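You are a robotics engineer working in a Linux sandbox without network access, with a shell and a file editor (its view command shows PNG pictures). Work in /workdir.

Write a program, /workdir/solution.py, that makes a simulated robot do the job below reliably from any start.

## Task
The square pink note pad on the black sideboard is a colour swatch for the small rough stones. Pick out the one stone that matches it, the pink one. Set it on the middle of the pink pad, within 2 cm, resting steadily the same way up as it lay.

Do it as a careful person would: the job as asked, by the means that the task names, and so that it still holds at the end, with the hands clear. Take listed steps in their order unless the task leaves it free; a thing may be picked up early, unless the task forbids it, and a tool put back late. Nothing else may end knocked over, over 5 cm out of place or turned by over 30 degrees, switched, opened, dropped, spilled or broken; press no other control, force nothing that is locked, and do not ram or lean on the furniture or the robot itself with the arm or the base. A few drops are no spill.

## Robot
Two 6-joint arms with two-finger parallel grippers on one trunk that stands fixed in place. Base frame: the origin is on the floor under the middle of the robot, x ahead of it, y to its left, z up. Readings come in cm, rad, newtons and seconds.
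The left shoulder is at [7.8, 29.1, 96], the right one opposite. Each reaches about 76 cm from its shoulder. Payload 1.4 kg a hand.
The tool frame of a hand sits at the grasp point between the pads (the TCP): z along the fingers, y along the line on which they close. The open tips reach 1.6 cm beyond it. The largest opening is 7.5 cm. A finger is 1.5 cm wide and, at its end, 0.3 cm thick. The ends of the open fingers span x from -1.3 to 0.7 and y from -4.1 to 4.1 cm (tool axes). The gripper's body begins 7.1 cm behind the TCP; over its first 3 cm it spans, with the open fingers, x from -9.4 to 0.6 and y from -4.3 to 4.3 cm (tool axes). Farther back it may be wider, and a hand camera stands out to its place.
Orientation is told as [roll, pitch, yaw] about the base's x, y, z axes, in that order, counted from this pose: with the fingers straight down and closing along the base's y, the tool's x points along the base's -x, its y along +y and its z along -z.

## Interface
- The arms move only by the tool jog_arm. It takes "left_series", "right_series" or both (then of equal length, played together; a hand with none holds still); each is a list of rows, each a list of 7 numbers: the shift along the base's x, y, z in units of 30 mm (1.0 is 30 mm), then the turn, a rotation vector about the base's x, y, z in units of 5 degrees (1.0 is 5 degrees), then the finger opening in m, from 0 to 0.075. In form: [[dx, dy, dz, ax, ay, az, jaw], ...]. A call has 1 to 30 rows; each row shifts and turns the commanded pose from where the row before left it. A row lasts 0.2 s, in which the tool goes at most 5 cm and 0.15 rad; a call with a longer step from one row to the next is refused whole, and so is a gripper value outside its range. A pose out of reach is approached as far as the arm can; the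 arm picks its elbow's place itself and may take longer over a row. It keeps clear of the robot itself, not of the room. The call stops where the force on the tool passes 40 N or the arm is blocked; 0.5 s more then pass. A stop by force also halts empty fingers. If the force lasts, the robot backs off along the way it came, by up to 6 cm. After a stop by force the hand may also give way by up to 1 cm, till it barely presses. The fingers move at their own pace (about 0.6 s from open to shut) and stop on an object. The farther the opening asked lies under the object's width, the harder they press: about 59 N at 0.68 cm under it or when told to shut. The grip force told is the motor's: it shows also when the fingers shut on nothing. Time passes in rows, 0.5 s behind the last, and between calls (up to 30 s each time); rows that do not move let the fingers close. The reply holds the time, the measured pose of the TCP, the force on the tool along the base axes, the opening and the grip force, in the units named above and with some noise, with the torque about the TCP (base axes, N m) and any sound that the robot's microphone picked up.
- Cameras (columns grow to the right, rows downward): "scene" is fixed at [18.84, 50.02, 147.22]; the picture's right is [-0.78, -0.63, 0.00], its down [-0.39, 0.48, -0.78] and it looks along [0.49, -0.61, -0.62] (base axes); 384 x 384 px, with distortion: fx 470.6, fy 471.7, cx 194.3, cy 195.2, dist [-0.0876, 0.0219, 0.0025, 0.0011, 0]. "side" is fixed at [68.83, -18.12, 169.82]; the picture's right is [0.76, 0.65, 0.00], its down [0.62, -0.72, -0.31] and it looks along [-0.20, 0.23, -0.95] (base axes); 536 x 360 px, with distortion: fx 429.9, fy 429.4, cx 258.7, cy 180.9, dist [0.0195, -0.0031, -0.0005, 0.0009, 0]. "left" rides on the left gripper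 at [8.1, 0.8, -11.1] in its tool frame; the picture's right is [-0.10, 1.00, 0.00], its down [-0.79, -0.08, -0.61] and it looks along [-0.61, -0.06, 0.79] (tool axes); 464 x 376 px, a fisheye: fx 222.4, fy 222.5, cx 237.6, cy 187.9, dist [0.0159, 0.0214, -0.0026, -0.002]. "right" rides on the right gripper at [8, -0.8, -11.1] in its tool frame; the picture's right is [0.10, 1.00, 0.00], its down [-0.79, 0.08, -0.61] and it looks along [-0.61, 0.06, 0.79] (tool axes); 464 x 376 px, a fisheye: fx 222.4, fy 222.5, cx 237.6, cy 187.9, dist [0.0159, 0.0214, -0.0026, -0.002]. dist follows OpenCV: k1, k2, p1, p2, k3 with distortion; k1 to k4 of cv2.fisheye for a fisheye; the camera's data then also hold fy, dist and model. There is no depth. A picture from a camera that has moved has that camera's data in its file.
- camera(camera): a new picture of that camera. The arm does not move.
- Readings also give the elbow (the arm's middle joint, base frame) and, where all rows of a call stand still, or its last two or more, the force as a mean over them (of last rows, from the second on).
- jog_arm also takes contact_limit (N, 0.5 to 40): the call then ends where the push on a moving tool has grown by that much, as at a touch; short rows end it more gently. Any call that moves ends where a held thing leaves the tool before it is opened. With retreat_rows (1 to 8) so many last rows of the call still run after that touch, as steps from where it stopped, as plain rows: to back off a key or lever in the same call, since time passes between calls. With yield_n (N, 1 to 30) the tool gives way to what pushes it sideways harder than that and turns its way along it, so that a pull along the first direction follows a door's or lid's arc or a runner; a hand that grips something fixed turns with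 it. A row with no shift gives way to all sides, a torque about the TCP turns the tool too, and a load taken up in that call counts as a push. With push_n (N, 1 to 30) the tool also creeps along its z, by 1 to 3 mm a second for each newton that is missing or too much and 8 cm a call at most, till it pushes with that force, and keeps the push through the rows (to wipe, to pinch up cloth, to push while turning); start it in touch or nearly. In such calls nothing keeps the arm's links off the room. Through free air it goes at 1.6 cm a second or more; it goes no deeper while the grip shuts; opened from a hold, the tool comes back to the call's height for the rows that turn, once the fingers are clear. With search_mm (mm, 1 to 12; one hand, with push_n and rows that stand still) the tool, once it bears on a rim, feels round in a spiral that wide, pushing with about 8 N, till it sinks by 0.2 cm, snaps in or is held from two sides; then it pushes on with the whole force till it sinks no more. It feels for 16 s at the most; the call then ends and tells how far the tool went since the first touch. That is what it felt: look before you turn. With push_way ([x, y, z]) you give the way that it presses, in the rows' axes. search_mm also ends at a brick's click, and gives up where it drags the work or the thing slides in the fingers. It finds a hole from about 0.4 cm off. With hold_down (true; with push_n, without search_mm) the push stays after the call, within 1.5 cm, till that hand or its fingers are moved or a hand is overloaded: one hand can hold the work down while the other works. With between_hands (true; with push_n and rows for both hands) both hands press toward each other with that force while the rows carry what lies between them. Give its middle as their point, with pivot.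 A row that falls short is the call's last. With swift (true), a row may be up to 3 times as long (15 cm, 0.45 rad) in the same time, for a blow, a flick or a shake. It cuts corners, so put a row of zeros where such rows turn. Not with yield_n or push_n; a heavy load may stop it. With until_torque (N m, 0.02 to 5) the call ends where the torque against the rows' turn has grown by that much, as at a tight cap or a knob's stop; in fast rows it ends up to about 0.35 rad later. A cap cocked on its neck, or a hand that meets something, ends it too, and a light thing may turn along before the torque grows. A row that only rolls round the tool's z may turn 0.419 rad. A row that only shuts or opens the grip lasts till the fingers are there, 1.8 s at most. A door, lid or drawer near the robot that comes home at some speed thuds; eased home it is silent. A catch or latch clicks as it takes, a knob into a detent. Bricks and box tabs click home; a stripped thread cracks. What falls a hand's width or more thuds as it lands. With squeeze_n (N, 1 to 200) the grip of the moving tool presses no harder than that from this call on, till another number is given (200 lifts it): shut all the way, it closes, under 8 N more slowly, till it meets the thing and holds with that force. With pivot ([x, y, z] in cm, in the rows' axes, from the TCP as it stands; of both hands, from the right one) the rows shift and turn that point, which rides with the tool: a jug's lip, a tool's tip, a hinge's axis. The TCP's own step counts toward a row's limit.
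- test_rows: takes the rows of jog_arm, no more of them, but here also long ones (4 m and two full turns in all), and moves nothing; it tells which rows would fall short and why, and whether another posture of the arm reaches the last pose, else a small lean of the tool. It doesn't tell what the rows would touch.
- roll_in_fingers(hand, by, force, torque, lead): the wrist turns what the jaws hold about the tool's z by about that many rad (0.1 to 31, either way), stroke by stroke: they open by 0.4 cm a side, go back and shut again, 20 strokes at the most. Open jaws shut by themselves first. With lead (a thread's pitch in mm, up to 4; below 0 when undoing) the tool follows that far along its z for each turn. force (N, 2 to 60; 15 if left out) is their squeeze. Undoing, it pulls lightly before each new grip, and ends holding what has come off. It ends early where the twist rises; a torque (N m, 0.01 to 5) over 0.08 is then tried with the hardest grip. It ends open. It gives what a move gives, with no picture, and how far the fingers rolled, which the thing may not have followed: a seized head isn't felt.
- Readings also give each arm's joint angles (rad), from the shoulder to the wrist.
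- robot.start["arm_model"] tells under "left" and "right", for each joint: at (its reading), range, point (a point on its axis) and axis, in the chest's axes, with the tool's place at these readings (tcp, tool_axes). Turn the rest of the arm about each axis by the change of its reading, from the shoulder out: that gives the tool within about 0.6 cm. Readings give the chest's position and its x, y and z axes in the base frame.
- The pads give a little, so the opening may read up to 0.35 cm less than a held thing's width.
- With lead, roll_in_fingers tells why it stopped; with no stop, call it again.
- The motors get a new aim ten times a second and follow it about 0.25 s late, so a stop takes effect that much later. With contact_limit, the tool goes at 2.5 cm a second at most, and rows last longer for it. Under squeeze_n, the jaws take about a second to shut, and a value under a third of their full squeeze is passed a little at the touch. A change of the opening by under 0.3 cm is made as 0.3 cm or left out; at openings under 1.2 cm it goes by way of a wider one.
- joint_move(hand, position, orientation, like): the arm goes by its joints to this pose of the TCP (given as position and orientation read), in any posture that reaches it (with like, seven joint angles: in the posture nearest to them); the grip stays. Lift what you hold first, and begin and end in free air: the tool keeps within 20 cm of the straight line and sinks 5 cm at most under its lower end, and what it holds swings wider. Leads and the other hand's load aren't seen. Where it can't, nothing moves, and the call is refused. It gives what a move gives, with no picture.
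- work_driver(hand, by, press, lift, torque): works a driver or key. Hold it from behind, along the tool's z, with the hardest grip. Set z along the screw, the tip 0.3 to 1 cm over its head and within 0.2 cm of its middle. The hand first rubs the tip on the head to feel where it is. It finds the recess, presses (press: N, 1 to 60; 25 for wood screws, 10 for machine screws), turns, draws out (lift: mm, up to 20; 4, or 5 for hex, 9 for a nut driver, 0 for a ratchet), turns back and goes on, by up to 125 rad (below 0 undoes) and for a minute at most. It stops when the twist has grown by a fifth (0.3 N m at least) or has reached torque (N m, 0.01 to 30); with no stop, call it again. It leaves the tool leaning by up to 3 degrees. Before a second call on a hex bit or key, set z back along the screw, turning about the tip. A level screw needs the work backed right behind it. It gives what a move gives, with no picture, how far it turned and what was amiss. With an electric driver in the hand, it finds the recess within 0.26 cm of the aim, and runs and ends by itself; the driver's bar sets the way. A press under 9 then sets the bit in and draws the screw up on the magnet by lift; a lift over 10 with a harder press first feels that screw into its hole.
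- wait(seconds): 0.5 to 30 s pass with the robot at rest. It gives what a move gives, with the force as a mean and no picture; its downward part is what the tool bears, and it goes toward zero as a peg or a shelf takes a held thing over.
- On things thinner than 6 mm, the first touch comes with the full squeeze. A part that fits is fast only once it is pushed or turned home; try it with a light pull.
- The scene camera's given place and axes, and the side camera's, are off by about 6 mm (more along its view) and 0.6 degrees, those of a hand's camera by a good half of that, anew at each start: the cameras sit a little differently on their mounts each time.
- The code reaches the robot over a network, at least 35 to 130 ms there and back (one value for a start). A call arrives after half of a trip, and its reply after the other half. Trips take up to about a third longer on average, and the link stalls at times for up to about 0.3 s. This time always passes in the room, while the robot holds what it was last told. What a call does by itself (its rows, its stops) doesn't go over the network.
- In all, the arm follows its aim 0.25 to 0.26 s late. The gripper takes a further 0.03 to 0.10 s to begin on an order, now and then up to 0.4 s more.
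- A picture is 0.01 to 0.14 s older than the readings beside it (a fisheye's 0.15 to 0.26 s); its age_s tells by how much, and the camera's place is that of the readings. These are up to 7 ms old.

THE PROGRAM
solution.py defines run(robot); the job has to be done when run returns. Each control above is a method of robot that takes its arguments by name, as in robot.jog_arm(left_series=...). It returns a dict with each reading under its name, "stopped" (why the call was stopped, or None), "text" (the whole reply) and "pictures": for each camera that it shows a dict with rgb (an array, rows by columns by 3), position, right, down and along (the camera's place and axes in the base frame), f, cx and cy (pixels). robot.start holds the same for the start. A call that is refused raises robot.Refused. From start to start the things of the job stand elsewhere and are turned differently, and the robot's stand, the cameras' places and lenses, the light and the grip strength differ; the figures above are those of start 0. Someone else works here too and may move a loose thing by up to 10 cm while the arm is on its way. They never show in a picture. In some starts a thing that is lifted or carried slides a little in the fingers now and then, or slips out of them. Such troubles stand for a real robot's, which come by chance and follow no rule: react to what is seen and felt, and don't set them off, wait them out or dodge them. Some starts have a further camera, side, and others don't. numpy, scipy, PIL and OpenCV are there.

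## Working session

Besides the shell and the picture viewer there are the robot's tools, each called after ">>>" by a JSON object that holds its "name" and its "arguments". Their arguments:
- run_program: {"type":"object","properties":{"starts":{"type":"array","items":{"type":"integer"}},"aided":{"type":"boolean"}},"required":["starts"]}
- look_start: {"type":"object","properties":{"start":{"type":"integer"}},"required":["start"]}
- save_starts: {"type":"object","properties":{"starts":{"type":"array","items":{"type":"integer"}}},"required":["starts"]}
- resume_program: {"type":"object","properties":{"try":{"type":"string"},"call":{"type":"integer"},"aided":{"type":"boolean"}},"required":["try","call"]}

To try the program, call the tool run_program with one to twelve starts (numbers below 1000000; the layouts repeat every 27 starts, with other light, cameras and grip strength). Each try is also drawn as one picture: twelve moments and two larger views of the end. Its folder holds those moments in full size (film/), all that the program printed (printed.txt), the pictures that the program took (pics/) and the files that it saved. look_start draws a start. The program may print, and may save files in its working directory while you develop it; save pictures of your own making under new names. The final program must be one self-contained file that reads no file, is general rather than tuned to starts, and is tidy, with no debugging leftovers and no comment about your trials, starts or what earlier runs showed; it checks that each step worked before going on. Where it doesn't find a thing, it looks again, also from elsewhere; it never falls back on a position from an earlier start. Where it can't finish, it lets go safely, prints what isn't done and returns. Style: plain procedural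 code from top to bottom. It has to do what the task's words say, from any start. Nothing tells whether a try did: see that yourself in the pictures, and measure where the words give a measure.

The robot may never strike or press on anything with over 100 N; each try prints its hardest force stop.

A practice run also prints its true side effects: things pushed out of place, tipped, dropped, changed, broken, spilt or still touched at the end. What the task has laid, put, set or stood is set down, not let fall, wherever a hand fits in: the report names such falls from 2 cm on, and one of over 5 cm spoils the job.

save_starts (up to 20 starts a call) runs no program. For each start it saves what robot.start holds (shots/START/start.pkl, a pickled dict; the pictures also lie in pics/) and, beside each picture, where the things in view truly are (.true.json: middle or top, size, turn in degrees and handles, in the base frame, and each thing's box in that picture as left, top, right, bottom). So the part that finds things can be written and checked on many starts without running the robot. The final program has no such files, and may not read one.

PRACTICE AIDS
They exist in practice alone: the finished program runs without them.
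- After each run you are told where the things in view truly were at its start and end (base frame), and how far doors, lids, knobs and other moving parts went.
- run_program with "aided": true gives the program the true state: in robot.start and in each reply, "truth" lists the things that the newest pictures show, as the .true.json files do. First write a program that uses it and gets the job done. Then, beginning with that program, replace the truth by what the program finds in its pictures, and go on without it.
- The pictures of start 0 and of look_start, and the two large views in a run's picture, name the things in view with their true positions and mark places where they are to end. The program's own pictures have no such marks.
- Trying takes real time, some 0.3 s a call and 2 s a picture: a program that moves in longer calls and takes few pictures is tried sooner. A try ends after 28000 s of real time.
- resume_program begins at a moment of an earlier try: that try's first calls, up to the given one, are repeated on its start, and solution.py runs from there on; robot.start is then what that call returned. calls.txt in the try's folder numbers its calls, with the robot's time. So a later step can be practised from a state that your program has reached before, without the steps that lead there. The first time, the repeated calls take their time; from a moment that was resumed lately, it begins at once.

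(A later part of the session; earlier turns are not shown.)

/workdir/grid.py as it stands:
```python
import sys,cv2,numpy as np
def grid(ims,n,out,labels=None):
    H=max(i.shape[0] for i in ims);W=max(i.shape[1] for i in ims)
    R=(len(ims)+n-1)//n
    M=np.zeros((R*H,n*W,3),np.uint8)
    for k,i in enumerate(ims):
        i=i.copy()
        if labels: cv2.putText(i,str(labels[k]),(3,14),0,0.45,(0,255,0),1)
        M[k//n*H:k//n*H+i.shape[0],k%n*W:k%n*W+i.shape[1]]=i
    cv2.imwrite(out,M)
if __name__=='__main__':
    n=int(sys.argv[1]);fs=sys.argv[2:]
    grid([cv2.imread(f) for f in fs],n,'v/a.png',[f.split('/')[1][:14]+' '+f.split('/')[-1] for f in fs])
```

```bash
cd /workdir && cat src/c_see.py src/d_est.py src/z_dev.py
```

```text
# ---------------------------------------------------------------- pictures

def colours(picture):
    """How pink, how warm and how bright each pixel is, the first two against the picture's cast."""
    rgb = cv2.GaussianBlur(picture["rgb"].astype(np.float32), (0, 0), 0.8)
    red, green, blue = np.moveaxis(np.log(rgb + 8), 2, 0)
    plain = (rgb.max(axis=2) < 245) & (rgb.min(axis=2) >= min(25, np.median(rgb.min(axis=2))))
    pink, warm = red + blue - 2 * green, red - blue
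    return pink - np.median(pink[plain]), warm - np.median(warm[plain]), rgb[..., 0]


def outline(mask):
    """The pixels round the largest piece of a mask."""
    pieces = cv2.findContours(mask.astype(np.uint8), cv2.RETR_EXTERNAL, cv2.CHAIN_APPROX_NONE)[0]
    return max(pieces, key=cv2.contourArea)[:, 0]


def pink_patches(picture, least_pink, least_bright, worst_match, ignored=False):
    """Outlines of the pink patches, less their mirror image in the gloss, the best match first."""
    pink, warm, bright = colours(picture)
    pink = np.where(ignored, 0, pink)
    bleached = np.interp(bright, [235, 250], [1.0, 0.4])
    mask = (pink > least_pink * bleached) & (warm < 0.8 * pink + 0.2) & (bright > 20)
    labels, _ = ndimage.label(ndimage.binary_opening(mask, np.ones((3, 3))))
    patches = []
    for label in np.flatnonzero(np.bincount(labels.ravel()) >= 20)[1:]:
        patch = labels == label
        around = ndimage.binary_dilation(patch, iterations=4) & ~ndimage.binary_dilation(patch, iterations=2)
        patch &= bright > least_bright * np.percentile(bright[patch], 80)
        off_tint = np.linalg.norm([np.median(pink[patch]), np.median(warm[patch])] - PINK)
        dimness = max(0.0, 0.6 - np.median(bright[patch]) / np.median(bright))
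        mismatch = off_tint + max(0.0, np.percentile(pink[around], 75)) + dimness / 2
        pixels = outline(patch)
        if mismatch < worst_match and pixels.min() > 0 and (pixels < np.array(patch.shape[::-1]) - 1).all():
            patches.append((mismatch, pixels))
    return [pixels for _, pixels in sorted(patches, key=lambda patch: patch[0])]


def pad_insets(rays, camera, pad):
    """How far inside the pad's square each pixel's ray passes, by height over the pad's top."""
    insets = {}
    for height in (-2, -1, 0):
        offsets = (meet_level(camera, rays, pad[2] + height) - pad[:3]) @ turn(UP * pad[3])
        insets[height] = pad[4] / 2 - np.abs(offsets[..., :2]).max(axis=2)
    return insets


def traced(picture, middle, radius):
    """The outline of a roundish thing, given roughly its middle and its radius in pixels."""
    size, reach = 80, 2.2
    zoom = size / (2 * reach * radius)
    spans = np.linalg.norm(np.indices((size, size)) - size / 2, axis=0) / (zoom * radius)
    seeds = np.select([spans < 0.7, spans < 1.2, spans < 1.8], [cv2.GC_FGD, cv2.GC_PR_FGD, cv2.GC_PR_BGD], cv2.GC_BGD)
    for _ in range(2):
        crop = cv2.warpAffine(picture["rgb"], np.c_[zoom * np.eye(2), size / 2 - zoom * middle], (size, size),
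                              flags=cv2.INTER_CUBIC, borderMode=cv2.BORDER_REPLICATE)
        labels = cv2.grabCut(crop, seeds.astype(np.uint8), None, None, None, 3, cv2.GC_INIT_WITH_MASK)[0]
        inside = ndimage.binary_opening(np.isin(labels, [cv2.GC_FGD, cv2.GC_PR_FGD]), iterations=3)
        pixels = middle + (outline(inside) - size / 2) / zoom
        middle = pixels.mean(axis=0)
    return pixels


def stone_patches(picture, camera, pad, radius):
    """Outlines of what may be the stone, given the pad's place.

    Beside the pad it shows by its colour. On the pad, pink on pink, it shows by the sharp dark rim
    round its foot.
    """
    pink, _, bright = colours(picture)
    pinkish = (pink > PALEST_PINK) & (bright > 20)
    rays = all_rays(picture)
    inset = pad_insets(rays, camera, pad)
    top = inset[0] > 0.5
    if pinkish[top].sum() <= top.sum() / 2:
        return pink_patches(picture, *STONE_LIMITS)
    found = pink_patches(picture, *STONE_LIMITS, np.max([inset[0], inset[-1], inset[-2]], axis=0) > -0.6)

    scale = picture["f"] / np.linalg.norm(pad[:3] - camera[0])
    slopes = np.array(np.gradient(np.log(bright + 8))) * scale * top
    steepness = np.linalg.norm(slopes, axis=0) + 1e-6
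    slopes *= np.clip(steepness / 0.3 - 1, 0, 1) / steepness
    reach = int(1.6 * radius * scale) + 1
    ways = np.mgrid[-reach:reach + 1, -reach:reach + 1] / scale
    spans = np.linalg.norm(ways, axis=0) + 1e-6
    ring = np.exp(-((spans - radius) / 0.35) ** 2)
    score = sum(cv2.filter2D(slope, -1, way / spans * ring / ring.sum()) for slope, way in zip(slopes, ways))
    score *= pinkish & top
    if score.max() > 0.1:
        foot = np.unravel_index(score.argmax(), score.shape)[::-1]
        ray, up = rays[foot[::-1]], UP @ camera[1]
        middle = foot + 0.35 * radius * scale * (up - ray * (up @ ray))[:2]
        found.insert(0 if score.max() > 0.2 else len(found), traced(picture, middle, radius * scale))
    return found


def face_on(rays, camera):
    """An outline as seen along its middle: that view's axes (sideways, up, ahead) and its points."""
    ahead = unit(rays.mean(axis=0))
    sideways = unit(np.cross(ahead, UP @ camera[1]))
    frame = np.array([sideways, np.cross(sideways, ahead), ahead])
    points = rays @ frame.T
    return frame, (points[:, :2] / points[:, 2:]).astype(np.float32)


def stone_shape(rays, camera, height):
    """Takes an outline for that of a stone whose middle is at this height, if its size allows."""
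    frame, points = face_on(rays, camera)
    hull = cv2.moments(cv2.convexHull(points))
    if cv2.contourArea(points) <= 0.7 * hull["m00"]:
        return None
    ray = unit(np.array([hull["m10"], hull["m01"], hull["m00"]]) @ frame)
    place = meet_level(camera, ray, height)
    distance = np.linalg.norm(place - camera[0])
    short, long = sorted(distance * np.array(cv2.minAreaRect(points)[1]))
    if not (short > 1.2 and 1.8 < long < 5.5):
        return None
    return SimpleNamespace(guess=place, ray=ray, doubt=0.15, width=distance * np.ptp(points[:, 0]),
                           radius=distance * np.sqrt(hull["m00"] / np.pi))


def pad_shape(rays, camera, height):
    """Takes an outline for that of a square pad whose top is at this height, if its size allows.

    The pad is told by planes through the camera that graze its far and side edges, since
    its flanks and their mirror image blur the near ones.
    """
    frame, points = face_on(rays, camera)
    top = meet_level(camera, rays, height)[:, :2].astype(np.float32)
    middle, sides, yaw = cv2.minAreaRect(top)
    width = np.ptp(points[:, 0]) * np.linalg.norm(np.r_[middle, height] - camera[0])
    whole = cv2.contourArea(points) > 0.78 * cv2.contourArea(cv2.convexHull(points))
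    if not (whole and 5.5 < width < 14 and min(sides) > 4.5):
        return None
    angles = np.linspace(0, np.pi, 9)
    ways = np.c_[np.cos(angles), np.sin(angles)]
    planes = unit(np.c_[ways, -(points @ ways.T).max(axis=0)] @ frame)
    return SimpleNamespace(guess=np.r_[middle, height, np.radians(yaw), min(sides)], planes=planes, doubt=0.12)


def pad_corners(pad):
    angles = pad[3] + np.pi / 4 + np.pi / 2 * np.arange(4)
    return pad[:3] + pad[4] / np.sqrt(2) * np.c_[np.cos(angles), np.sin(angles), np.zeros(4)]



def markings(picture, camera, stone):
    """A map of the fine light and dark marks on a stone's top, from a picture taken above it."""
    spots = (meet_level(camera, all_rays(picture), stone[2] + 0.6) - stone)[..., :2]
    near = np.abs(spots).max(axis=2) < 3.5
    shades = np.log(picture["rgb"][near, 0] + 8.0)
    chart = griddata(spots[near], shades, tuple(np.mgrid[-3:3:91j, -3:3:91j]), fill_value=shades.mean())
    return (ndimage.gaussian_filter(chart, 0.6) - ndimage.gaussian_filter(chart, 2.7)).astype(np.float32)


def likeness(first, second):
    """How well the middle of one such map matches the other, turned and shifted to suit. The most is 1."""
    middle = first[30:-30, 30:-30]
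    disc = cv2.getStructuringElement(cv2.MORPH_ELLIPSE, middle.shape)
    turned = (ndimage.rotate(second, angle, reshape=False)[13:-13, 13:-13] for angle in range(0, 360, 5))
    return max(np.nanmax(cv2.matchTemplate(chart, middle, cv2.TM_CCOEFF_NORMED, mask=disc)) for chart in turned)

# ---------------------------------------------------------------- where things are

def new_rig(robot):
    """All that is known: the readings, the commands, and the unknowns with the sights that fix them."""
    start = robot.start
    rig = SimpleNamespace(
        robot=robot, reading=start, arms={hand: arm_shape(start, hand) for hand in HANDS},
        fixed_cameras=[camera for camera in ("scene", "side") if camera in start["pictures"]],
        jaw={hand: min(start[hand + "_gripper_width"], 7.5) for hand in HANDS},
        prior={}, value={}, sights=[], misfit=0.0, latest={}, failures=0, grip=None, upset=False)
    rig.command = {hand: read_pose(rig, hand) for hand in HANDS}
    for camera in rig.fixed_cameras:
        add_unknown(rig, camera, np.zeros(6), MOUNT_DOUBT)
    for hand in HANDS:
        add_unknown(rig, hand, np.zeros(6), 0.55 * MOUNT_DOUBT)
        add_unknown(rig, hand + " joints", np.zeros(6), JOINT_DOUBT)
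    return rig


def add_unknown(rig, key, guess, doubt):
    rig.prior[key] = np.array([guess, doubt], float)
    rig.value[key] = np.array(guess, float)


def where(rig, name):
    return rig.value[rig.latest[name]][:3]


def new_place(rig, name, guess, height_doubt=1.0, spread=20.0):
    """Begins anew on a thing's place. Its height and size are kept once they have been measured."""
    doubt = np.array([spread, spread, TOP_DOUBT, 0.5, 1.5][:len(guess)])
    if sum(sight.key[0] == name for sight in rig.sights) > 2:
        doubt[2] = height_doubt
        if name == "pad":
            guess[4], doubt[2], doubt[4] = rig.value[rig.latest[name]][4], 0.1, 0.1
    rig.latest[name] = (name, len(rig.prior))
    add_unknown(rig, rig.latest[name], guess, doubt)


def off_middle(rig, place):
    return np.linalg.norm((place - where(rig, "pad"))[:2])


def read_pose(rig, hand):
    axes = Rotation.from_euler("xyz", rig.reading[hand + "_orientation"]).as_matrix() @ FINGERS_DOWN
    return np.array(rig.reading[hand + "_position"], float), axes


def true_pose(rig, hand):
    pose = read_pose(rig, hand)
    return bend(posture(rig.arms[hand], pose), rig.value[hand + " joints"], pose)


def as_read(rig, hand, pose):
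    """What the readings show when the tool truly has this pose."""
    return bend(posture(rig.arms[hand], pose), -rig.value[hand + " joints"], pose)


def true_camera(view, value):
    (position, axes), mount = view.pose, value[view.camera]
    pose = position + axes @ mount[3:], axes @ turn(mount[:3])
    if not view.joints:
        return pose
    play = np.r_[value[view.key], np.zeros(5)][:6]
    return bend(view.joints, value[view.camera + " joints"] + play, pose)


def sight_errors(sight, value):
    """How far a sight is from what these values would show, in standard deviations."""
    position, axes = true_camera(sight.view, value)
    thing = value[sight.key]
    distance = np.linalg.norm(thing[:3] - position)
    if sight.key[0] == "stone":
        return (unit(thing - position) @ axes - sight.ray) / np.hypot(sight.doubt / distance, 0.002)
    gaps = unit(pad_corners(thing) - position) @ axes @ sight.planes.T
    return gaps.max(axis=0) / np.hypot(sight.doubt / distance, 0.004)


def adjust(rig, sights):
    """The joint offsets, camera mounts and places that fit these sights best, and the misfit left."""
    means, doubts = np.hstack(list(rig.prior.values()))
    cuts = np.cumsum([prior.shape[1] for prior in rig.prior.values()])[:-1]
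    rest = {hand: (posture(arm, rest_pose(arm)), rest_pose(arm)) for hand, arm in rig.arms.items()}

    def values(steps):
        return dict(zip(rig.prior, np.split(means + doubts * steps, cuts)))

    def errors(steps):
        value = values(steps)
        at_rest = [bend(joints, value[hand + " joints"], pose)[0] - pose[0] for hand, (joints, pose) in rest.items()]
        return np.concatenate([steps, np.ravel(at_rest) / REST_DOUBT] + [sight_errors(sight, value) for sight in sights])

    fit = least_squares(errors, (np.hstack([rig.value[key] for key in rig.prior]) - means) / doubts,
                        ftol=1e-3, max_nfev=20)
    return values(fit.x), 2 * fit.cost


def note_sight(rig, name, sight, sought):
    """Adds a sight, and tells whether it did.

    If it does not fit the earlier ones, a thing that was sought has moved and gets a new place,
    while a glimpse in passing is dropped.
    """
    if name in rig.latest:
        sight.key = rig.latest[name]
        value, misfit = adjust(rig, rig.sights + [sight])
        if misfit < rig.misfit + (50 if sought else 15):
            rig.sights.append(sight)
            rig.value, rig.misfit = value, misfit
            return True
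    if sought:
        new_place(rig, name, sight.guess)
        sight.key = rig.latest[name]
        rig.sights.append(sight)
        rig.value, rig.misfit = adjust(rig, rig.sights)
    return sought


def take_view(rig, camera, picture=None):
    picture = picture or rig.robot.camera(camera=camera)["pictures"][camera]
    pose = np.array(picture["position"]), np.array([picture["right"], picture["down"], picture["along"]]).T
    view = SimpleNamespace(camera=camera, picture=picture, pose=pose, joints=None, key=("view", len(rig.prior)))
    if camera in HANDS:
        view.tool, view.jaw = read_pose(rig, camera), rig.jaw[camera]
        view.joints = posture(rig.arms[camera], view.tool)
        rolled = abs(view.tool[1][2, 1]) > 0.4  # the wrist then sags in another way
        play = JOINT_DOUBT / 2 if rolled else [PLAY_DOUBT]
        add_unknown(rig, view.key, np.zeros(len(play)), play)
    return view


def behind_fingers(view, rays):
    """Whether the hand that bears the camera may hide some of these rays."""
    if not view.joints:
        return False
    (position, axes), (tool, tool_frame) = view.pose, view.tool
    origin, rays = (position - tool) @ tool_frame, rays @ axes.T @ tool_frame
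    crossing = origin + rays * (origin[0] - 0.7) / np.maximum(-rays[:, :1], 1e-3)
    aside, along = np.abs(crossing[:, 1]), crossing[:, 2]
    return ((along < 2.2) & (aside < 6) & ((aside > view.jaw / 2 - 0.5) | (along < -2))).any()


def outlines(rig, view, name):
    """What may be the stone or the pad in a view, the likeliest first."""
    if name == "pad":
        return pink_patches(view.picture, *PAD_LIMITS)
    radii = [sight.radius for sight in rig.sights if sight.key[0] == "stone"]
    if not radii:
        return pink_patches(view.picture, *STONE_LIMITS)
    return stone_patches(view.picture, true_camera(view, rig.value), rig.value[rig.latest["pad"]], np.median(radii))


def spot(rig, view, name, within=14.0, sought=True):
    """Looks for the stone or the pad in a view, so far from its last place at most, and notes the sight."""
    camera = true_camera(view, rig.value)
    last = where(rig, name) if name in rig.latest else None
    shape_of = stone_shape if name == "stone" else pad_shape
    for pixels in outlines(rig, view, name):
        rays = pixel_rays(view.picture, pixels)
        sight = shape_of(rays, camera, TOP_HEIGHT if last is None else last[2])
        if sight is None or behind_fingers(view, rays):
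            continue
        if min(np.linalg.norm(sight.guess[:3] - arm.base) for arm in rig.arms.values()) > 85:
            continue
        if last is None or np.linalg.norm(sight.guess[:3] - last) < within:
            sight.view = view
            return note_sight(rig, name, sight, sought)
    return False

import pickle, time, traceback
np.set_printoptions(precision=2, suppress=True, linewidth=200)
LOG = []
_run = run
class Tap:
    def __init__(s, robot): s._r = robot; s.start = robot.start; s.Refused = robot.Refused; s.T = {}
    def __getattr__(s, n):
        def f(**k):
            r = getattr(s._r, n)(**k)
            import sys
            fr = sys._getframe(1); st = []
            while fr and fr.f_code.co_name != 'run': st.append(fr.f_code.co_name); fr = fr.f_back
            LOG.append(dict(call=n, args=k, reply=r, stack='/'.join(st[::-1]), value=dict(RIG[0].value) if RIG else None, latest=dict(RIG[0].latest) if RIG else None, command=dict(RIG[0].command)))
            return r
        return f
RIG = []
_new = new_rig
def new_rig(robot):
    RIG[:] = [_new(robot)]; return RIG[0]
_note = note_sight
def note_sight(rig, name, sight, sought):
    m, k = rig.misfit, rig.latest.get(name); ok = _note(rig, name, sight, sought)
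    LOG.append(dict(call='note', name=name, key=rig.latest[name], dm=rig.misfit - m, value=dict(rig.value), camera=sight.view.camera + ('' if ok else ' DROP')))
    if k and k != rig.latest[name]: print('MOVED', name, where(rig, name) - rig.value[k][:3], 't', rig.reading['clock'], end='; ')
    return ok
_mark = markings
def markings(picture, camera, stone):
    LOG.append(dict(call='note', name='face', picture=picture, camera=camera, stone=stone.copy()))
    t = [t for t in RIG[0].reading.get("truth", []) if t["name"] == "rhodonite stone"]
    if t and RIG[0].upset: print('T%d' % t[0]['tilt'], end=' ')
    return _mark(picture, camera, stone)
def run(robot):
    try: _run(Tap(robot))
    except Exception: traceback.print_exc(); print(traceback.format_exc()[-600:])
    pickle.dump((robot.start, LOG), open('log.pkl', 'wb'))
```

```bash
cd /workdir && export OMP_NUM_THREADS=1 OPENBLAS_NUM_THREADS=1; ls runs | tail -30; cat an.py; cat refc.py; cat lost.py; python an.py 027_start58 nj 0 26
```

```text
022_start39
022_start44
023_start37
023_start39
023_start43
024_start37
024_start39
024_start43
025_start11
025_start45
025_start46
025_start47
025_start48
025_start50
025_start51
025_start52
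026_start11
026_start45
026_start47
026_start50
026_start51
026_start52
027_start11
027_start45
027_start53
027_start55
027_start56
027_start57
027_start58
027_start59
import sys,pickle
exec(open('final.py').read())
np.set_printoptions(precision=1,suppress=True,linewidth=200,floatmode='fixed')
def load(d):
    import glob
    return pickle.load(open(glob.glob(f'runs/{d}/log.pkl')[0],'rb'))
def tr(S,L):
    T={t['name']:t for t in S.get('truth',[])};rd=S;n=0
    for e in L:
        if e['call']!='note':
            n+=1
            for t in e['reply'].get('truth',[]): T[t['name']]=t
            if 'left_position' in e['reply']: rd=e['reply']
        yield n,e,T,rd
def tpose(S,rd,h,value):
    rig=SimpleNamespace(reading=rd,arms={h:arm_shape(S,h)},value=value);return true_pose(rig,h)
if __name__=='__main__':
    S,L=load(sys.argv[1]);kinds=sys.argv[2];lo,hi=(map(int,sys.argv[3:5]) if len(sys.argv)>3 else(0,999))
    for n,e,T,rd in tr(S,L):
        if not lo<=n<=hi: continue
        st=T.get('rhodonite stone',dict(centre=[0,0,0],yaw=0,tilt=0));pd=T.get('sticky notes',dict(centre=[0,0,0]))
        if e['call']=='note' and 'n' in kinds and e['name']!='face':
            v=e['value'][e['key']];X=np.array(st['centre'] if e['name']=='stone' else np.add(pd['centre'],[0,0,.5]))
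            print(n,'  ',e['camera'],e['key'],'dm %.1f'%e['dm'],'err',v[:3]-X,v[4:],'dq',np.degrees(e['value'][(e['camera'] if e['camera'] in HANDS else 'left')+' joints']))
        if e['call']=='jog_arm' and 'j' in kinds:
            h='left' if 'left_series' in e['args'] else 'right';p,R=tpose(S,rd,h,e['value'])
            print(n,h[0],e['stack'].replace('do_job/','').replace('/jog','').replace('/move',''),p,'t%.0f'%np.degrees(np.arccos(-R[2,2])),'w',rd[h+'_gripper_width'],'lag',e['command'][h][0]-rd[h+'_position'],'st',st['centre'],st['tilt'],(rd['stopped'] or '')[:60],'SHORT' if 'out of reach' in rd['text'] else '')
        if e['call']=='camera' and 'c' in kinds: print(n,'camera',e['args']['camera'],e['stack'])
# truth-anchored calibration of a run, then the hand's pose at each grip
from an import *
import glob
def calib(S,L,hand='left',hi=999):
    rig=new_rig(SimpleNamespace(start=S));ss=[]
    for n,e,T,rd in tr(S,L):
        if e['call']!='camera' or e['args']['camera']!=hand or n>hi: continue
        rig.reading=rd;p=e['reply']['pictures'][hand];v=take_view(rig,hand,p);v.n=n
        st,pd=T['rhodonite stone'],T['sticky notes'];onpad=np.linalg.norm(np.subtract(st['centre'],pd['centre']))<7
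        if onpad and rd[hand+'_gripper_width']>4.7: continue
        for name,t,f,lim in(('stone',st,stone_shape,(.26,.15,.9)),('pad',pd,pad_shape,(.18,.5,.9))):
            X=np.array(t['centre'])-[0,0,.1] if name=='stone' else np.r_[t['centre'][:2],t['centre'][2]+.55,np.radians(t['yaw']),7.55]
            for px in pink_patches(p,*lim):
                rays=pixel_rays(p,px);d=unit(X[:3]-v.pose[0])@v.pose[1]
                if unit(rays.mean(0))@d<np.cos(.18) or behind_fingers(v,rays): continue
                s=f(rays,v.pose,v.pose[0][2]+np.linalg.norm(X[:3]-v.pose[0])*(v.pose[1]@unit(rays.mean(0)))[2])
                if s: s.view=v;s.key=(name,n);add_unknown(rig,s.key,X,[.05,.05,.05,.01,.05][:len(X)]);ss.append(s);break
    v,m=adjust(rig,ss);return v,m,len(ss)
if __name__=='__main__':
  np.set_printoptions(precision=2)
  for a in sys.argv[1:]:
   for f in sorted(glob.glob('runs/'+a)):
    d=f[5:];S,L=load(d);v,m,k=calib(S,L);print(d,'misfit %.0f/%d'%(m,k),np.degrees(v['left joints']),v['left'][3:]);E=list(tr(S,L));E=[(n,e,dict(T),rd) for n,e,T,rd in tr(S,L) if e['call']!='note']
    for (n,e,T,rd),(n2,e2,T2,rd2) in zip(E,E[1:]):
        if 'touch_down' in e['stack'] and 'touch_down' not in e2['stack'] and 'left_series' in e['args']:
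            p,R=tpose(S,rd,'left',v);q,_=tpose(S,rd,'left',e['value']);Z=turn(UP*np.arctan2(p[1]-30,p[0]-6));nm='stone' if 'pick' in e['stack'] else 'pad'
            X=np.array(T['rhodonite stone']['centre'])-[0,0,.1] if nm=='stone' else np.add(T['sticky notes']['centre'],[0,0,.55])
            print('  ',n,nm,'tilt %.0f'%np.degrees(np.arccos(-R[2,2])),'tcp-thing ref',(p-X)@Z,'est',(q-e['value'][e['latest'][nm]][:3])@Z,'w',rd2['left_gripper_width'],'stone moved',np.subtract(T2['rhodonite stone']['centre'],T['rhodonite stone']['centre'])@Z,'tilt',T['rhodonite stone']['tilt'],T2['rhodonite stone']['tilt'])
# all holds of the given runs: how long, how far, and how they ended
from an import *
import glob
for a in sys.argv[1:]:
  for f in sorted(glob.glob('runs/'+a)):
    d=f[5:]
    try: S,L=load(d)
    except Exception: continue
    hold=None;out=[]
    for n,e,T,rd in tr(S,L):
        if e['call']!='jog_arm' or 'rhodonite stone' not in T: continue
        h='left' if 'left_series' in e['args'] else 'right';st=T['rhodonite stone'];jaw=e['args'][h+'_series'][-1][-1];w=rd[h+'_gripper_width']
        if jaw==0 and hold is None and w>1.2 and 'pick' in e['stack']: hold=(n,rd['clock'],np.array(st['centre']),w,rd[h+'_gripper_force'])
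        elif hold and (jaw>0 or 'left the tool' in (rd['stopped'] or '')):
            if jaw==0: out.append('%s LOST call %d after %.1fs w0 %.2f F %.0f from %s to %s tilt %d in %s'%(h,n,rd['clock']-hold[1],hold[3],hold[4],hold[2],np.array(st['centre']),st['tilt'],e['stack'].split('/')[3:-1]))
            else: out.append('ok %.0fs'%(rd['clock']-hold[1]))
            hold=None
    if any('LOST' in o for o in out) or len(sys.argv)<2: print(d,*out,sep='\n   ')
0    scene ('pad', 6) dm 0.0 err [-1.0  0.6  0.5] [7.4] dq [ 0.0  0.0  0.0 -0.0  0.0  0.0]
0    scene ('stone', 7) dm 0.0 err [-1.1  0.3  0.5] [] dq [ 0.0  0.0  0.0 -0.0  0.0 -0.0]
1 r park [ 26.3 -30.0 101.7] t1 w 7.49 lag [-0.2  0.0  0.1] st [66.4, 16.1, 83.5] 0  
2 l survey/measure [ 50.4  19.7 100.5] t29 w 6.01 lag [ 0.3 -0.0 -0.1] st [66.4, 16.1, 83.5] 0  
3    left ('pad', 6) dm 1.5 err [-0.9  0.3  0.5] [7.3] dq [ 0.1  1.5 -0.7  1.3 -0.3 -0.6]
3    left ('stone', 7) dm 0.5 err [-0.6 -0.3 -0.2] [] dq [ 0.2  2.1 -0.9  1.8 -0.2 -0.8]
4 l survey/measure [53.3 -2.1 95.7] t36 w 6.01 lag [-0.2 -0.2 -0.5] st [66.4, 16.1, 83.5] 0  
5    left ('pad', 6) dm 0.9 err [-0.1 -1.4 -1.7] [7.6] dq [ 0.2  2.8 -1.5  2.2 -0.0 -1.1]
5    left ('stone', 7) dm 2.0 err [ 0.4 -0.8 -2.3] [] dq [-0.1  2.9 -1.3  2.5 -0.6 -1.9]
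6 l top_face/measure [65.8  6.2 88.1] t39 w 3.0 lag [ 0.1  0.1 -0.8] st [66.4, 16.1, 83.5] 0  
7    left ('stone', 7) dm 0.1 err [ 0.4 -0.8 -2.2] [] dq [-0.1  2.9 -1.3  2.5 -0.6 -1.9]
8 l transfer/transfer/pick/measure [53.4  3.1 93.2] t30 w 6.01 lag [-0.0 -0.0  0.9] st [66.4, 16.1, 83.5] 0  
9    left ('pad', 6) dm 1.3 err [-0.0 -1.4 -2.2] [7.7] dq [-0.0  2.9 -1.4  2.5 -0.6 -1.8]
9    left ('stone', 7) dm 0.3 err [ 0.3 -0.7 -2.2] [] dq [-0.0  2.9 -1.5  2.6 -0.6 -1.8]
10 l transfer/transfer/pick/measure [63.5  6.0 89.3] t50 w 6.01 lag [ 0.0  0.1 -0.9] st [66.4, 16.1, 83.5] 0  
11    left ('pad', 6) dm 2.2 err [-0.1 -1.2 -2.1] [7.8] dq [-0.1  3.0 -1.3  2.4 -0.8 -1.9]
11    left ('stone', 7) dm 2.0 err [-0.2 -0.4 -1.8] [] dq [-0.2  3.0 -1.8  3.1 -1.0 -2.2]
12 l transfer/transfer/pick/measure [66.1 15.6 88.7] t49 w 6.01 lag [ 0.1  0.1 -0.4] st [66.4, 16.1, 83.5] 0  
13    left ('stone', 7) dm 0.9 err [-0.2 -0.4 -1.9] [] dq [-0.3  2.9 -1.7  3.1 -1.1 -2.3]
14 l transfer/transfer/pick/touch_down/settle [66.2 15.6 84.3] t52 w 4.29 lag [-0.1  0.2 -0.9] st [66.4, 16.1, 83.5] 0  
15 l transfer/transfer/pick/touch_down [66.1 15.6 83.8] t52 w 4.29 lag [-0.1  0.2 -0.8] st [66.4, 16.1, 83.5] 0  
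16 l transfer/transfer/pick/touch_down [65.9 15.7 83.1] t51 w 4.29 lag [-0.0  0.1 -0.6] st [66.4, 16.1, 83.5] 0  
17 l transfer/transfer/pick/touch_down [65.9 15.7 82.8] t50 w 4.29 lag [-0.1  0.2 -0.8] st [66.4, 16.1, 83.5] 0  
18 l transfer/transfer/pick/touch_down [66.0 15.7 82.7] t51 w 4.29 lag [-0.3  0.2 -1.1] st [66.4, 16.1, 83.5] 0  
19 l transfer/transfer/pick/touch_down [66.1 15.7 82.7] t51 w 4.29 lag [-0.5  0.2 -1.5] st [66.4, 16.1, 83.5] 0  
20 l transfer/transfer/pick/touch_down [66.3 15.6 82.6] t51 w 4.29 lag [-0.7  0.3 -2.0] st [66.4, 16.1, 83.5] 0  
21 l transfer/transfer/pick/touch_down [66.3 15.6 82.8] t51 w 4.29 lag [-0.4  0.2 -0.3] st [66.4, 16.1, 83.5] 0  
22 l transfer/transfer/pick/set_jaw [66.4 15.5 82.9] t52 w 2.18 lag [-0.6  0.3 -0.5] st [66.2, 15.9, 83.6] 5  
23 l transfer/transfer/deliver/rise/settle [67.2 15.3 86.9] t56 w 0.0 lag [ 0.1 -0.0  1.5] st [66.1, 16.1, 83.5] 0 stopped in row 4 (left hand): the held thing left the tool;  
24 l transfer/transfer/let_go/set_jaw [67.2 15.4 86.9] t56 w 4.02 lag [ 0.0 -0.0 -0.0] st [66.1, 16.1, 83.5] 0  
25 l transfer/transfer/let_go/rise/settle [67.8 15.2 93.0] t61 w 4.02 lag [-0.0  0.0  0.9] st [66.1, 16.1, 83.5] 0  
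26 l survey/measure [52.4 18.8 98.4] t30 w 6.01 lag [-0.1  0.1  0.9] st [66.1, 16.1, 83.5] 0  
```

```bash
cd /workdir && export OMP_NUM_THREADS=1 OPENBLAS_NUM_THREADS=1; time python refc.py '027*' 2>&1 | grep -v pad; python lost.py '02[5-7]*'
```

```text
027_start11 misfit 27/10 [ 0.45  2.45 -3.91  4.21 -0.69  0.07] [0.10 0.17 0.04]
   29 stone tilt 51 tcp-thing ref [0.64 0.06 0.45] est [ 0.30 -0.04  0.97] w 2.69 stone moved [-0.17 -0.39  0.00] tilt 0 0
027_start45 misfit 16/11 [-0.01  0.46 -0.76  0.31  0.50 -0.47] [ 0.00  0.10 -0.61]
   23 stone tilt 51 tcp-thing ref [ 0.14 -0.04  0.54] est [ 0.01 -0.10  0.62] w 2.79 stone moved [0.00 0.00 0.00] tilt 0 2
027_start53 misfit 28/18 [ 0.40  1.82 -2.35  1.87  0.91  2.68] [0.04 0.14 0.26]
   23 stone tilt 52 tcp-thing ref [-0.01  0.01  0.46] est [ 0.15 -0.12  0.63] w 2.83 stone moved [-0.19 -0.06  0.00] tilt 0 0
   48 stone tilt 51 tcp-thing ref [0.05 0.16 0.45] est [-0.10 -0.03  0.76] w 2.85 stone moved [0.00 0.00 0.00] tilt 0 1
027_start55 misfit 53/19 [ 0.43  4.45 -6.37  6.60  0.98  1.69] [-0.01  0.15 -0.47]
   23 stone tilt 51 tcp-thing ref [ 0.86 -0.23  0.08] est [ 0.09 -0.08  0.79] w 1.94 stone moved [-0.67 -0.21  0.00] tilt 0 4
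   49 stone tilt 52 tcp-thing ref [ 0.73 -0.15  0.09] est [ 0.01 -0.04  0.85] w 2.4 stone moved [0.00 0.00 0.10] tilt 0 6
027_start56 misfit 12/9 [ 0.09  2.17 -3.38  3.68  0.12  0.76] [-0.00  0.07  0.09]
   22 stone tilt 51 tcp-thing ref [-0.21 -0.34  0.66] est [-0.17 -0.23  0.81] w 2.81 stone moved [-0.06 -0.13  0.00] tilt 0 2
027_start57 misfit 32/20 [ 0.16  0.90 -1.47  0.10  1.47  0.39] [-0.06  0.27 -0.62]
   22 stone tilt 50 tcp-thing ref [ 0.70 -0.27  0.45] est [ 0.03 -0.18  1.00] w 2.78 stone moved [0.00 0.00 0.00] tilt 0 2
   47 stone tilt 50 tcp-thing ref [ 0.94 -0.15  0.44] est [ 0.11 -0.09  1.06] w 2.78 stone moved [0.08 0.12 0.00] tilt 0 1
027_start58 misfit 73/31 [ 0.27  1.88 -2.36  3.83 -1.24 -2.36] [-0.04  0.25 -0.09]
   21 stone tilt 52 tcp-thing ref [0.32 0.14 0.73] est [ 0.13 -0.12  1.22] w 2.18 stone moved [-0.15 -0.24  0.10] tilt 0 5
   45 stone tilt 52 tcp-thing ref [0.39 0.28 0.72] est [ 0.05 -0.17  1.37] w 2.07 stone moved [-0.27 -0.16  0.10] tilt 0 8
   75 stone tilt 52 tcp-thing ref [0.42 0.45 0.70] est [0.12 0.03 1.33] w 2.15 stone moved [-0.12  0.08  0.10] tilt 0 9
027_start59 misfit 113/13 [ 0.72  2.08 -3.31  2.18  1.12  2.53] [ 0.18  0.17 -0.24]
   23 stone tilt 51 tcp-thing ref [-0.04 -0.03  0.45] est [-0.01 -0.14  0.70] w 2.84 stone moved [-0.17 -0.39  0.00] tilt 0 2
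025_start48
   left LOST call 26 after 6.8s w0 2.82 F 10 from [61.2 10.8 83.5] to [58.1 -8.0 83.0] tilt 172 in ['deliver', 'settle', 'move']
   ok 30s
   ok 31s
   ok 28s
025_start50
   left LOST call 25 after 2.3s w0 2.83 F 15 from [66.1  6.1 83.5] to [66.2  5.8 83.5] tilt 0 in ['deliver', 'rise', 'settle', 'move']
   left LOST call 64 after 2.2s w0 2.41 F 10 from [66.1  6.0 83.6] to [65.9  6.1 83.5] tilt 0 in ['deliver', 'rise', 'settle', 'move']
   ok 39s
   ok 37s
   right LOST call 297 after 4.2s w0 2.63 F 11 from [ 59.7 -18.5  84.0] to [ 57.4 -17.4  84.0] tilt 0 in ['deliver', 'rise', 'settle', 'move']
025_start51
   left LOST call 37 after 1.3s w0 1.79 F 10 from [66.0  6.3 83.6] to [66.1  6.6 83.5] tilt 0 in ['deliver', 'rise', 'settle', 'move']
   ok 29s
   ok 35s
   ok 32s
   ok 41s
026_start11
   ok 27s
   right LOST call 107 after 12.4s w0 2.54 F 9 from [ 63.5 -16.3  84.0] to [ 64.4 -19.5  84.4] tilt 69 in ['deliver', 'touch_down', 'settle', 'move']
   ok 33s
   ok 34s
   ok 24s
026_start45
   ok 33s
   ok 32s
   ok 40s
   right LOST call 222 after 2.2s w0 3.05 F 12 from [57.0 -7.0 83.1] to [57.8 -7.6 83.1] tilt 117 in ['deliver', 'rise', 'settle', 'move']
026_start47
   left LOST call 33 after 5.4s w0 2.75 F 12 from [66.3 15.9 83.5] to [67.6 12.4 83.8] tilt 24 in ['deliver', 'settle', 'move']
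   ok 30s
   ok 34s
   ok 40s
   ok 44s
   ok 36s
026_start50
   ok 27s
   right LOST call 74 after 1.7s w0 2.72 F 13 from [ 59.2 -17.3  84.0] to [ 59.7 -16.9  84.0] tilt 0 in ['deliver', 'rise', 'settle', 'move']
   right LOST call 99 after 2.8s w0 2.66 F 13 from [ 59.5 -16.6  84.0] to [ 59.6 -16.5  84.0] tilt 0 in ['deliver', 'rise', 'settle', 'move']
027_start11
   left LOST call 35 after 9.6s w0 2.69 F 8 from [66.1  5.8 83.5] to [ 63.9 -10.7  83.2] tilt 147 in ['deliver', 'touch_down', 'settle', 'move']
027_start53
   left LOST call 25 after 1.9s w0 2.83 F 14 from [66.2 11.1 83.5] to [66.5 11.3 83.5] tilt 0 in ['deliver', 'rise', 'settle', 'move']
   ok 34s
   ok 32s
   ok 34s
   ok 35s
   ok 30s
027_start55
   left LOST call 25 after 1.9s w0 1.94 F 9 from [65.7 11.1 83.5] to [65.7 11.3 83.5] tilt 0 in ['deliver', 'rise', 'settle', 'move']
   left LOST call 65 after 26.1s w0 2.40 F 13 from [65.7 11.3 83.6] to [ 58.6 -11.7  84.0] tilt 0 in ['deliver', 'touch_down']
   ok 34s
   ok 2s
   ok 30s
   ok 34s
027_start57
   left LOST call 24 after 3.1s w0 2.78 F 13 from [66.4 16.1 83.5] to [67.2 16.7 83.5] tilt 0 in ['deliver', 'rise', 'settle', 'move']
   ok 35s
   right LOST call 106 after 2.1s w0 2.94 F 12 from [60.2 -8.9 84.0] to [63.0 -8.3 84.0] tilt 0 in ['deliver', 'rise', 'settle', 'move']
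   ok 35s
   ok 2s
   ok 31s
   ok 30s
   ok 37s
027_start58
   left LOST call 23 after 2.1s w0 2.18 F 9 from [66.2 15.9 83.6] to [66.1 16.1 83.5] tilt 0 in ['deliver', 'rise', 'settle', 'move']
   left LOST call 47 after 2.4s w0 2.07 F 9 from [65.8 16.0 83.6] to [65.8 16.3 83.5] tilt 0 in ['deliver', 'rise', 'settle', 'move']
   ok 30s
   ok 38s
   ok 37s
   ok 35s
real	0m18.109s
user	0m17.843s
sys	0m0.507s
```

```bash
cd /workdir && export OMP_NUM_THREADS=1 OPENBLAS_NUM_THREADS=1; cat pv.py; python pv.py 3 1 027_start58:7,9,11,13 027_start55:11,13
```

```text
# pv.py cols run:call,call ... ; draws patches
from an import *
from grid import grid
ims=[];lab=[];zoom=float(sys.argv[2])
for a in sys.argv[3:]:
    d,cs=a.split(':');S,L=load(d);E=[(n,e) for n,e,T,rd in tr(S,L) if e['call']=='camera']
    if cs=='all': sel=E
    elif cs[0]=='-': sel=[E[int(c)] for c in cs.split(',')]
    else: sel=[x for x in E if str(x[0]) in cs.split(',')]
    for n,e in sel:
        p=list(e['reply']['pictures'].values())[0];im=(255*(p['rgb']/255.)**.8).astype(np.uint8)
        if zoom>0:
          for px in pink_patches(p,.18,.5,.8): im[px[:,1],px[:,0]]=(0,120,255)
          for px in pink_patches(p,.26,.3,.3): im[px[:,1],px[:,0]]=(0,255,0)
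        if p.get('model')=='fisheye': im=im[30:210,:400]
        ims.append(cv2.resize(im[...,::-1],None,fx=abs(zoom),fy=abs(zoom),interpolation=cv2.INTER_AREA if abs(zoom)<1 else cv2.INTER_CUBIC));lab.append(f'{d} {n}')
grid(ims,int(sys.argv[1]),'v/a.png',lab)
```

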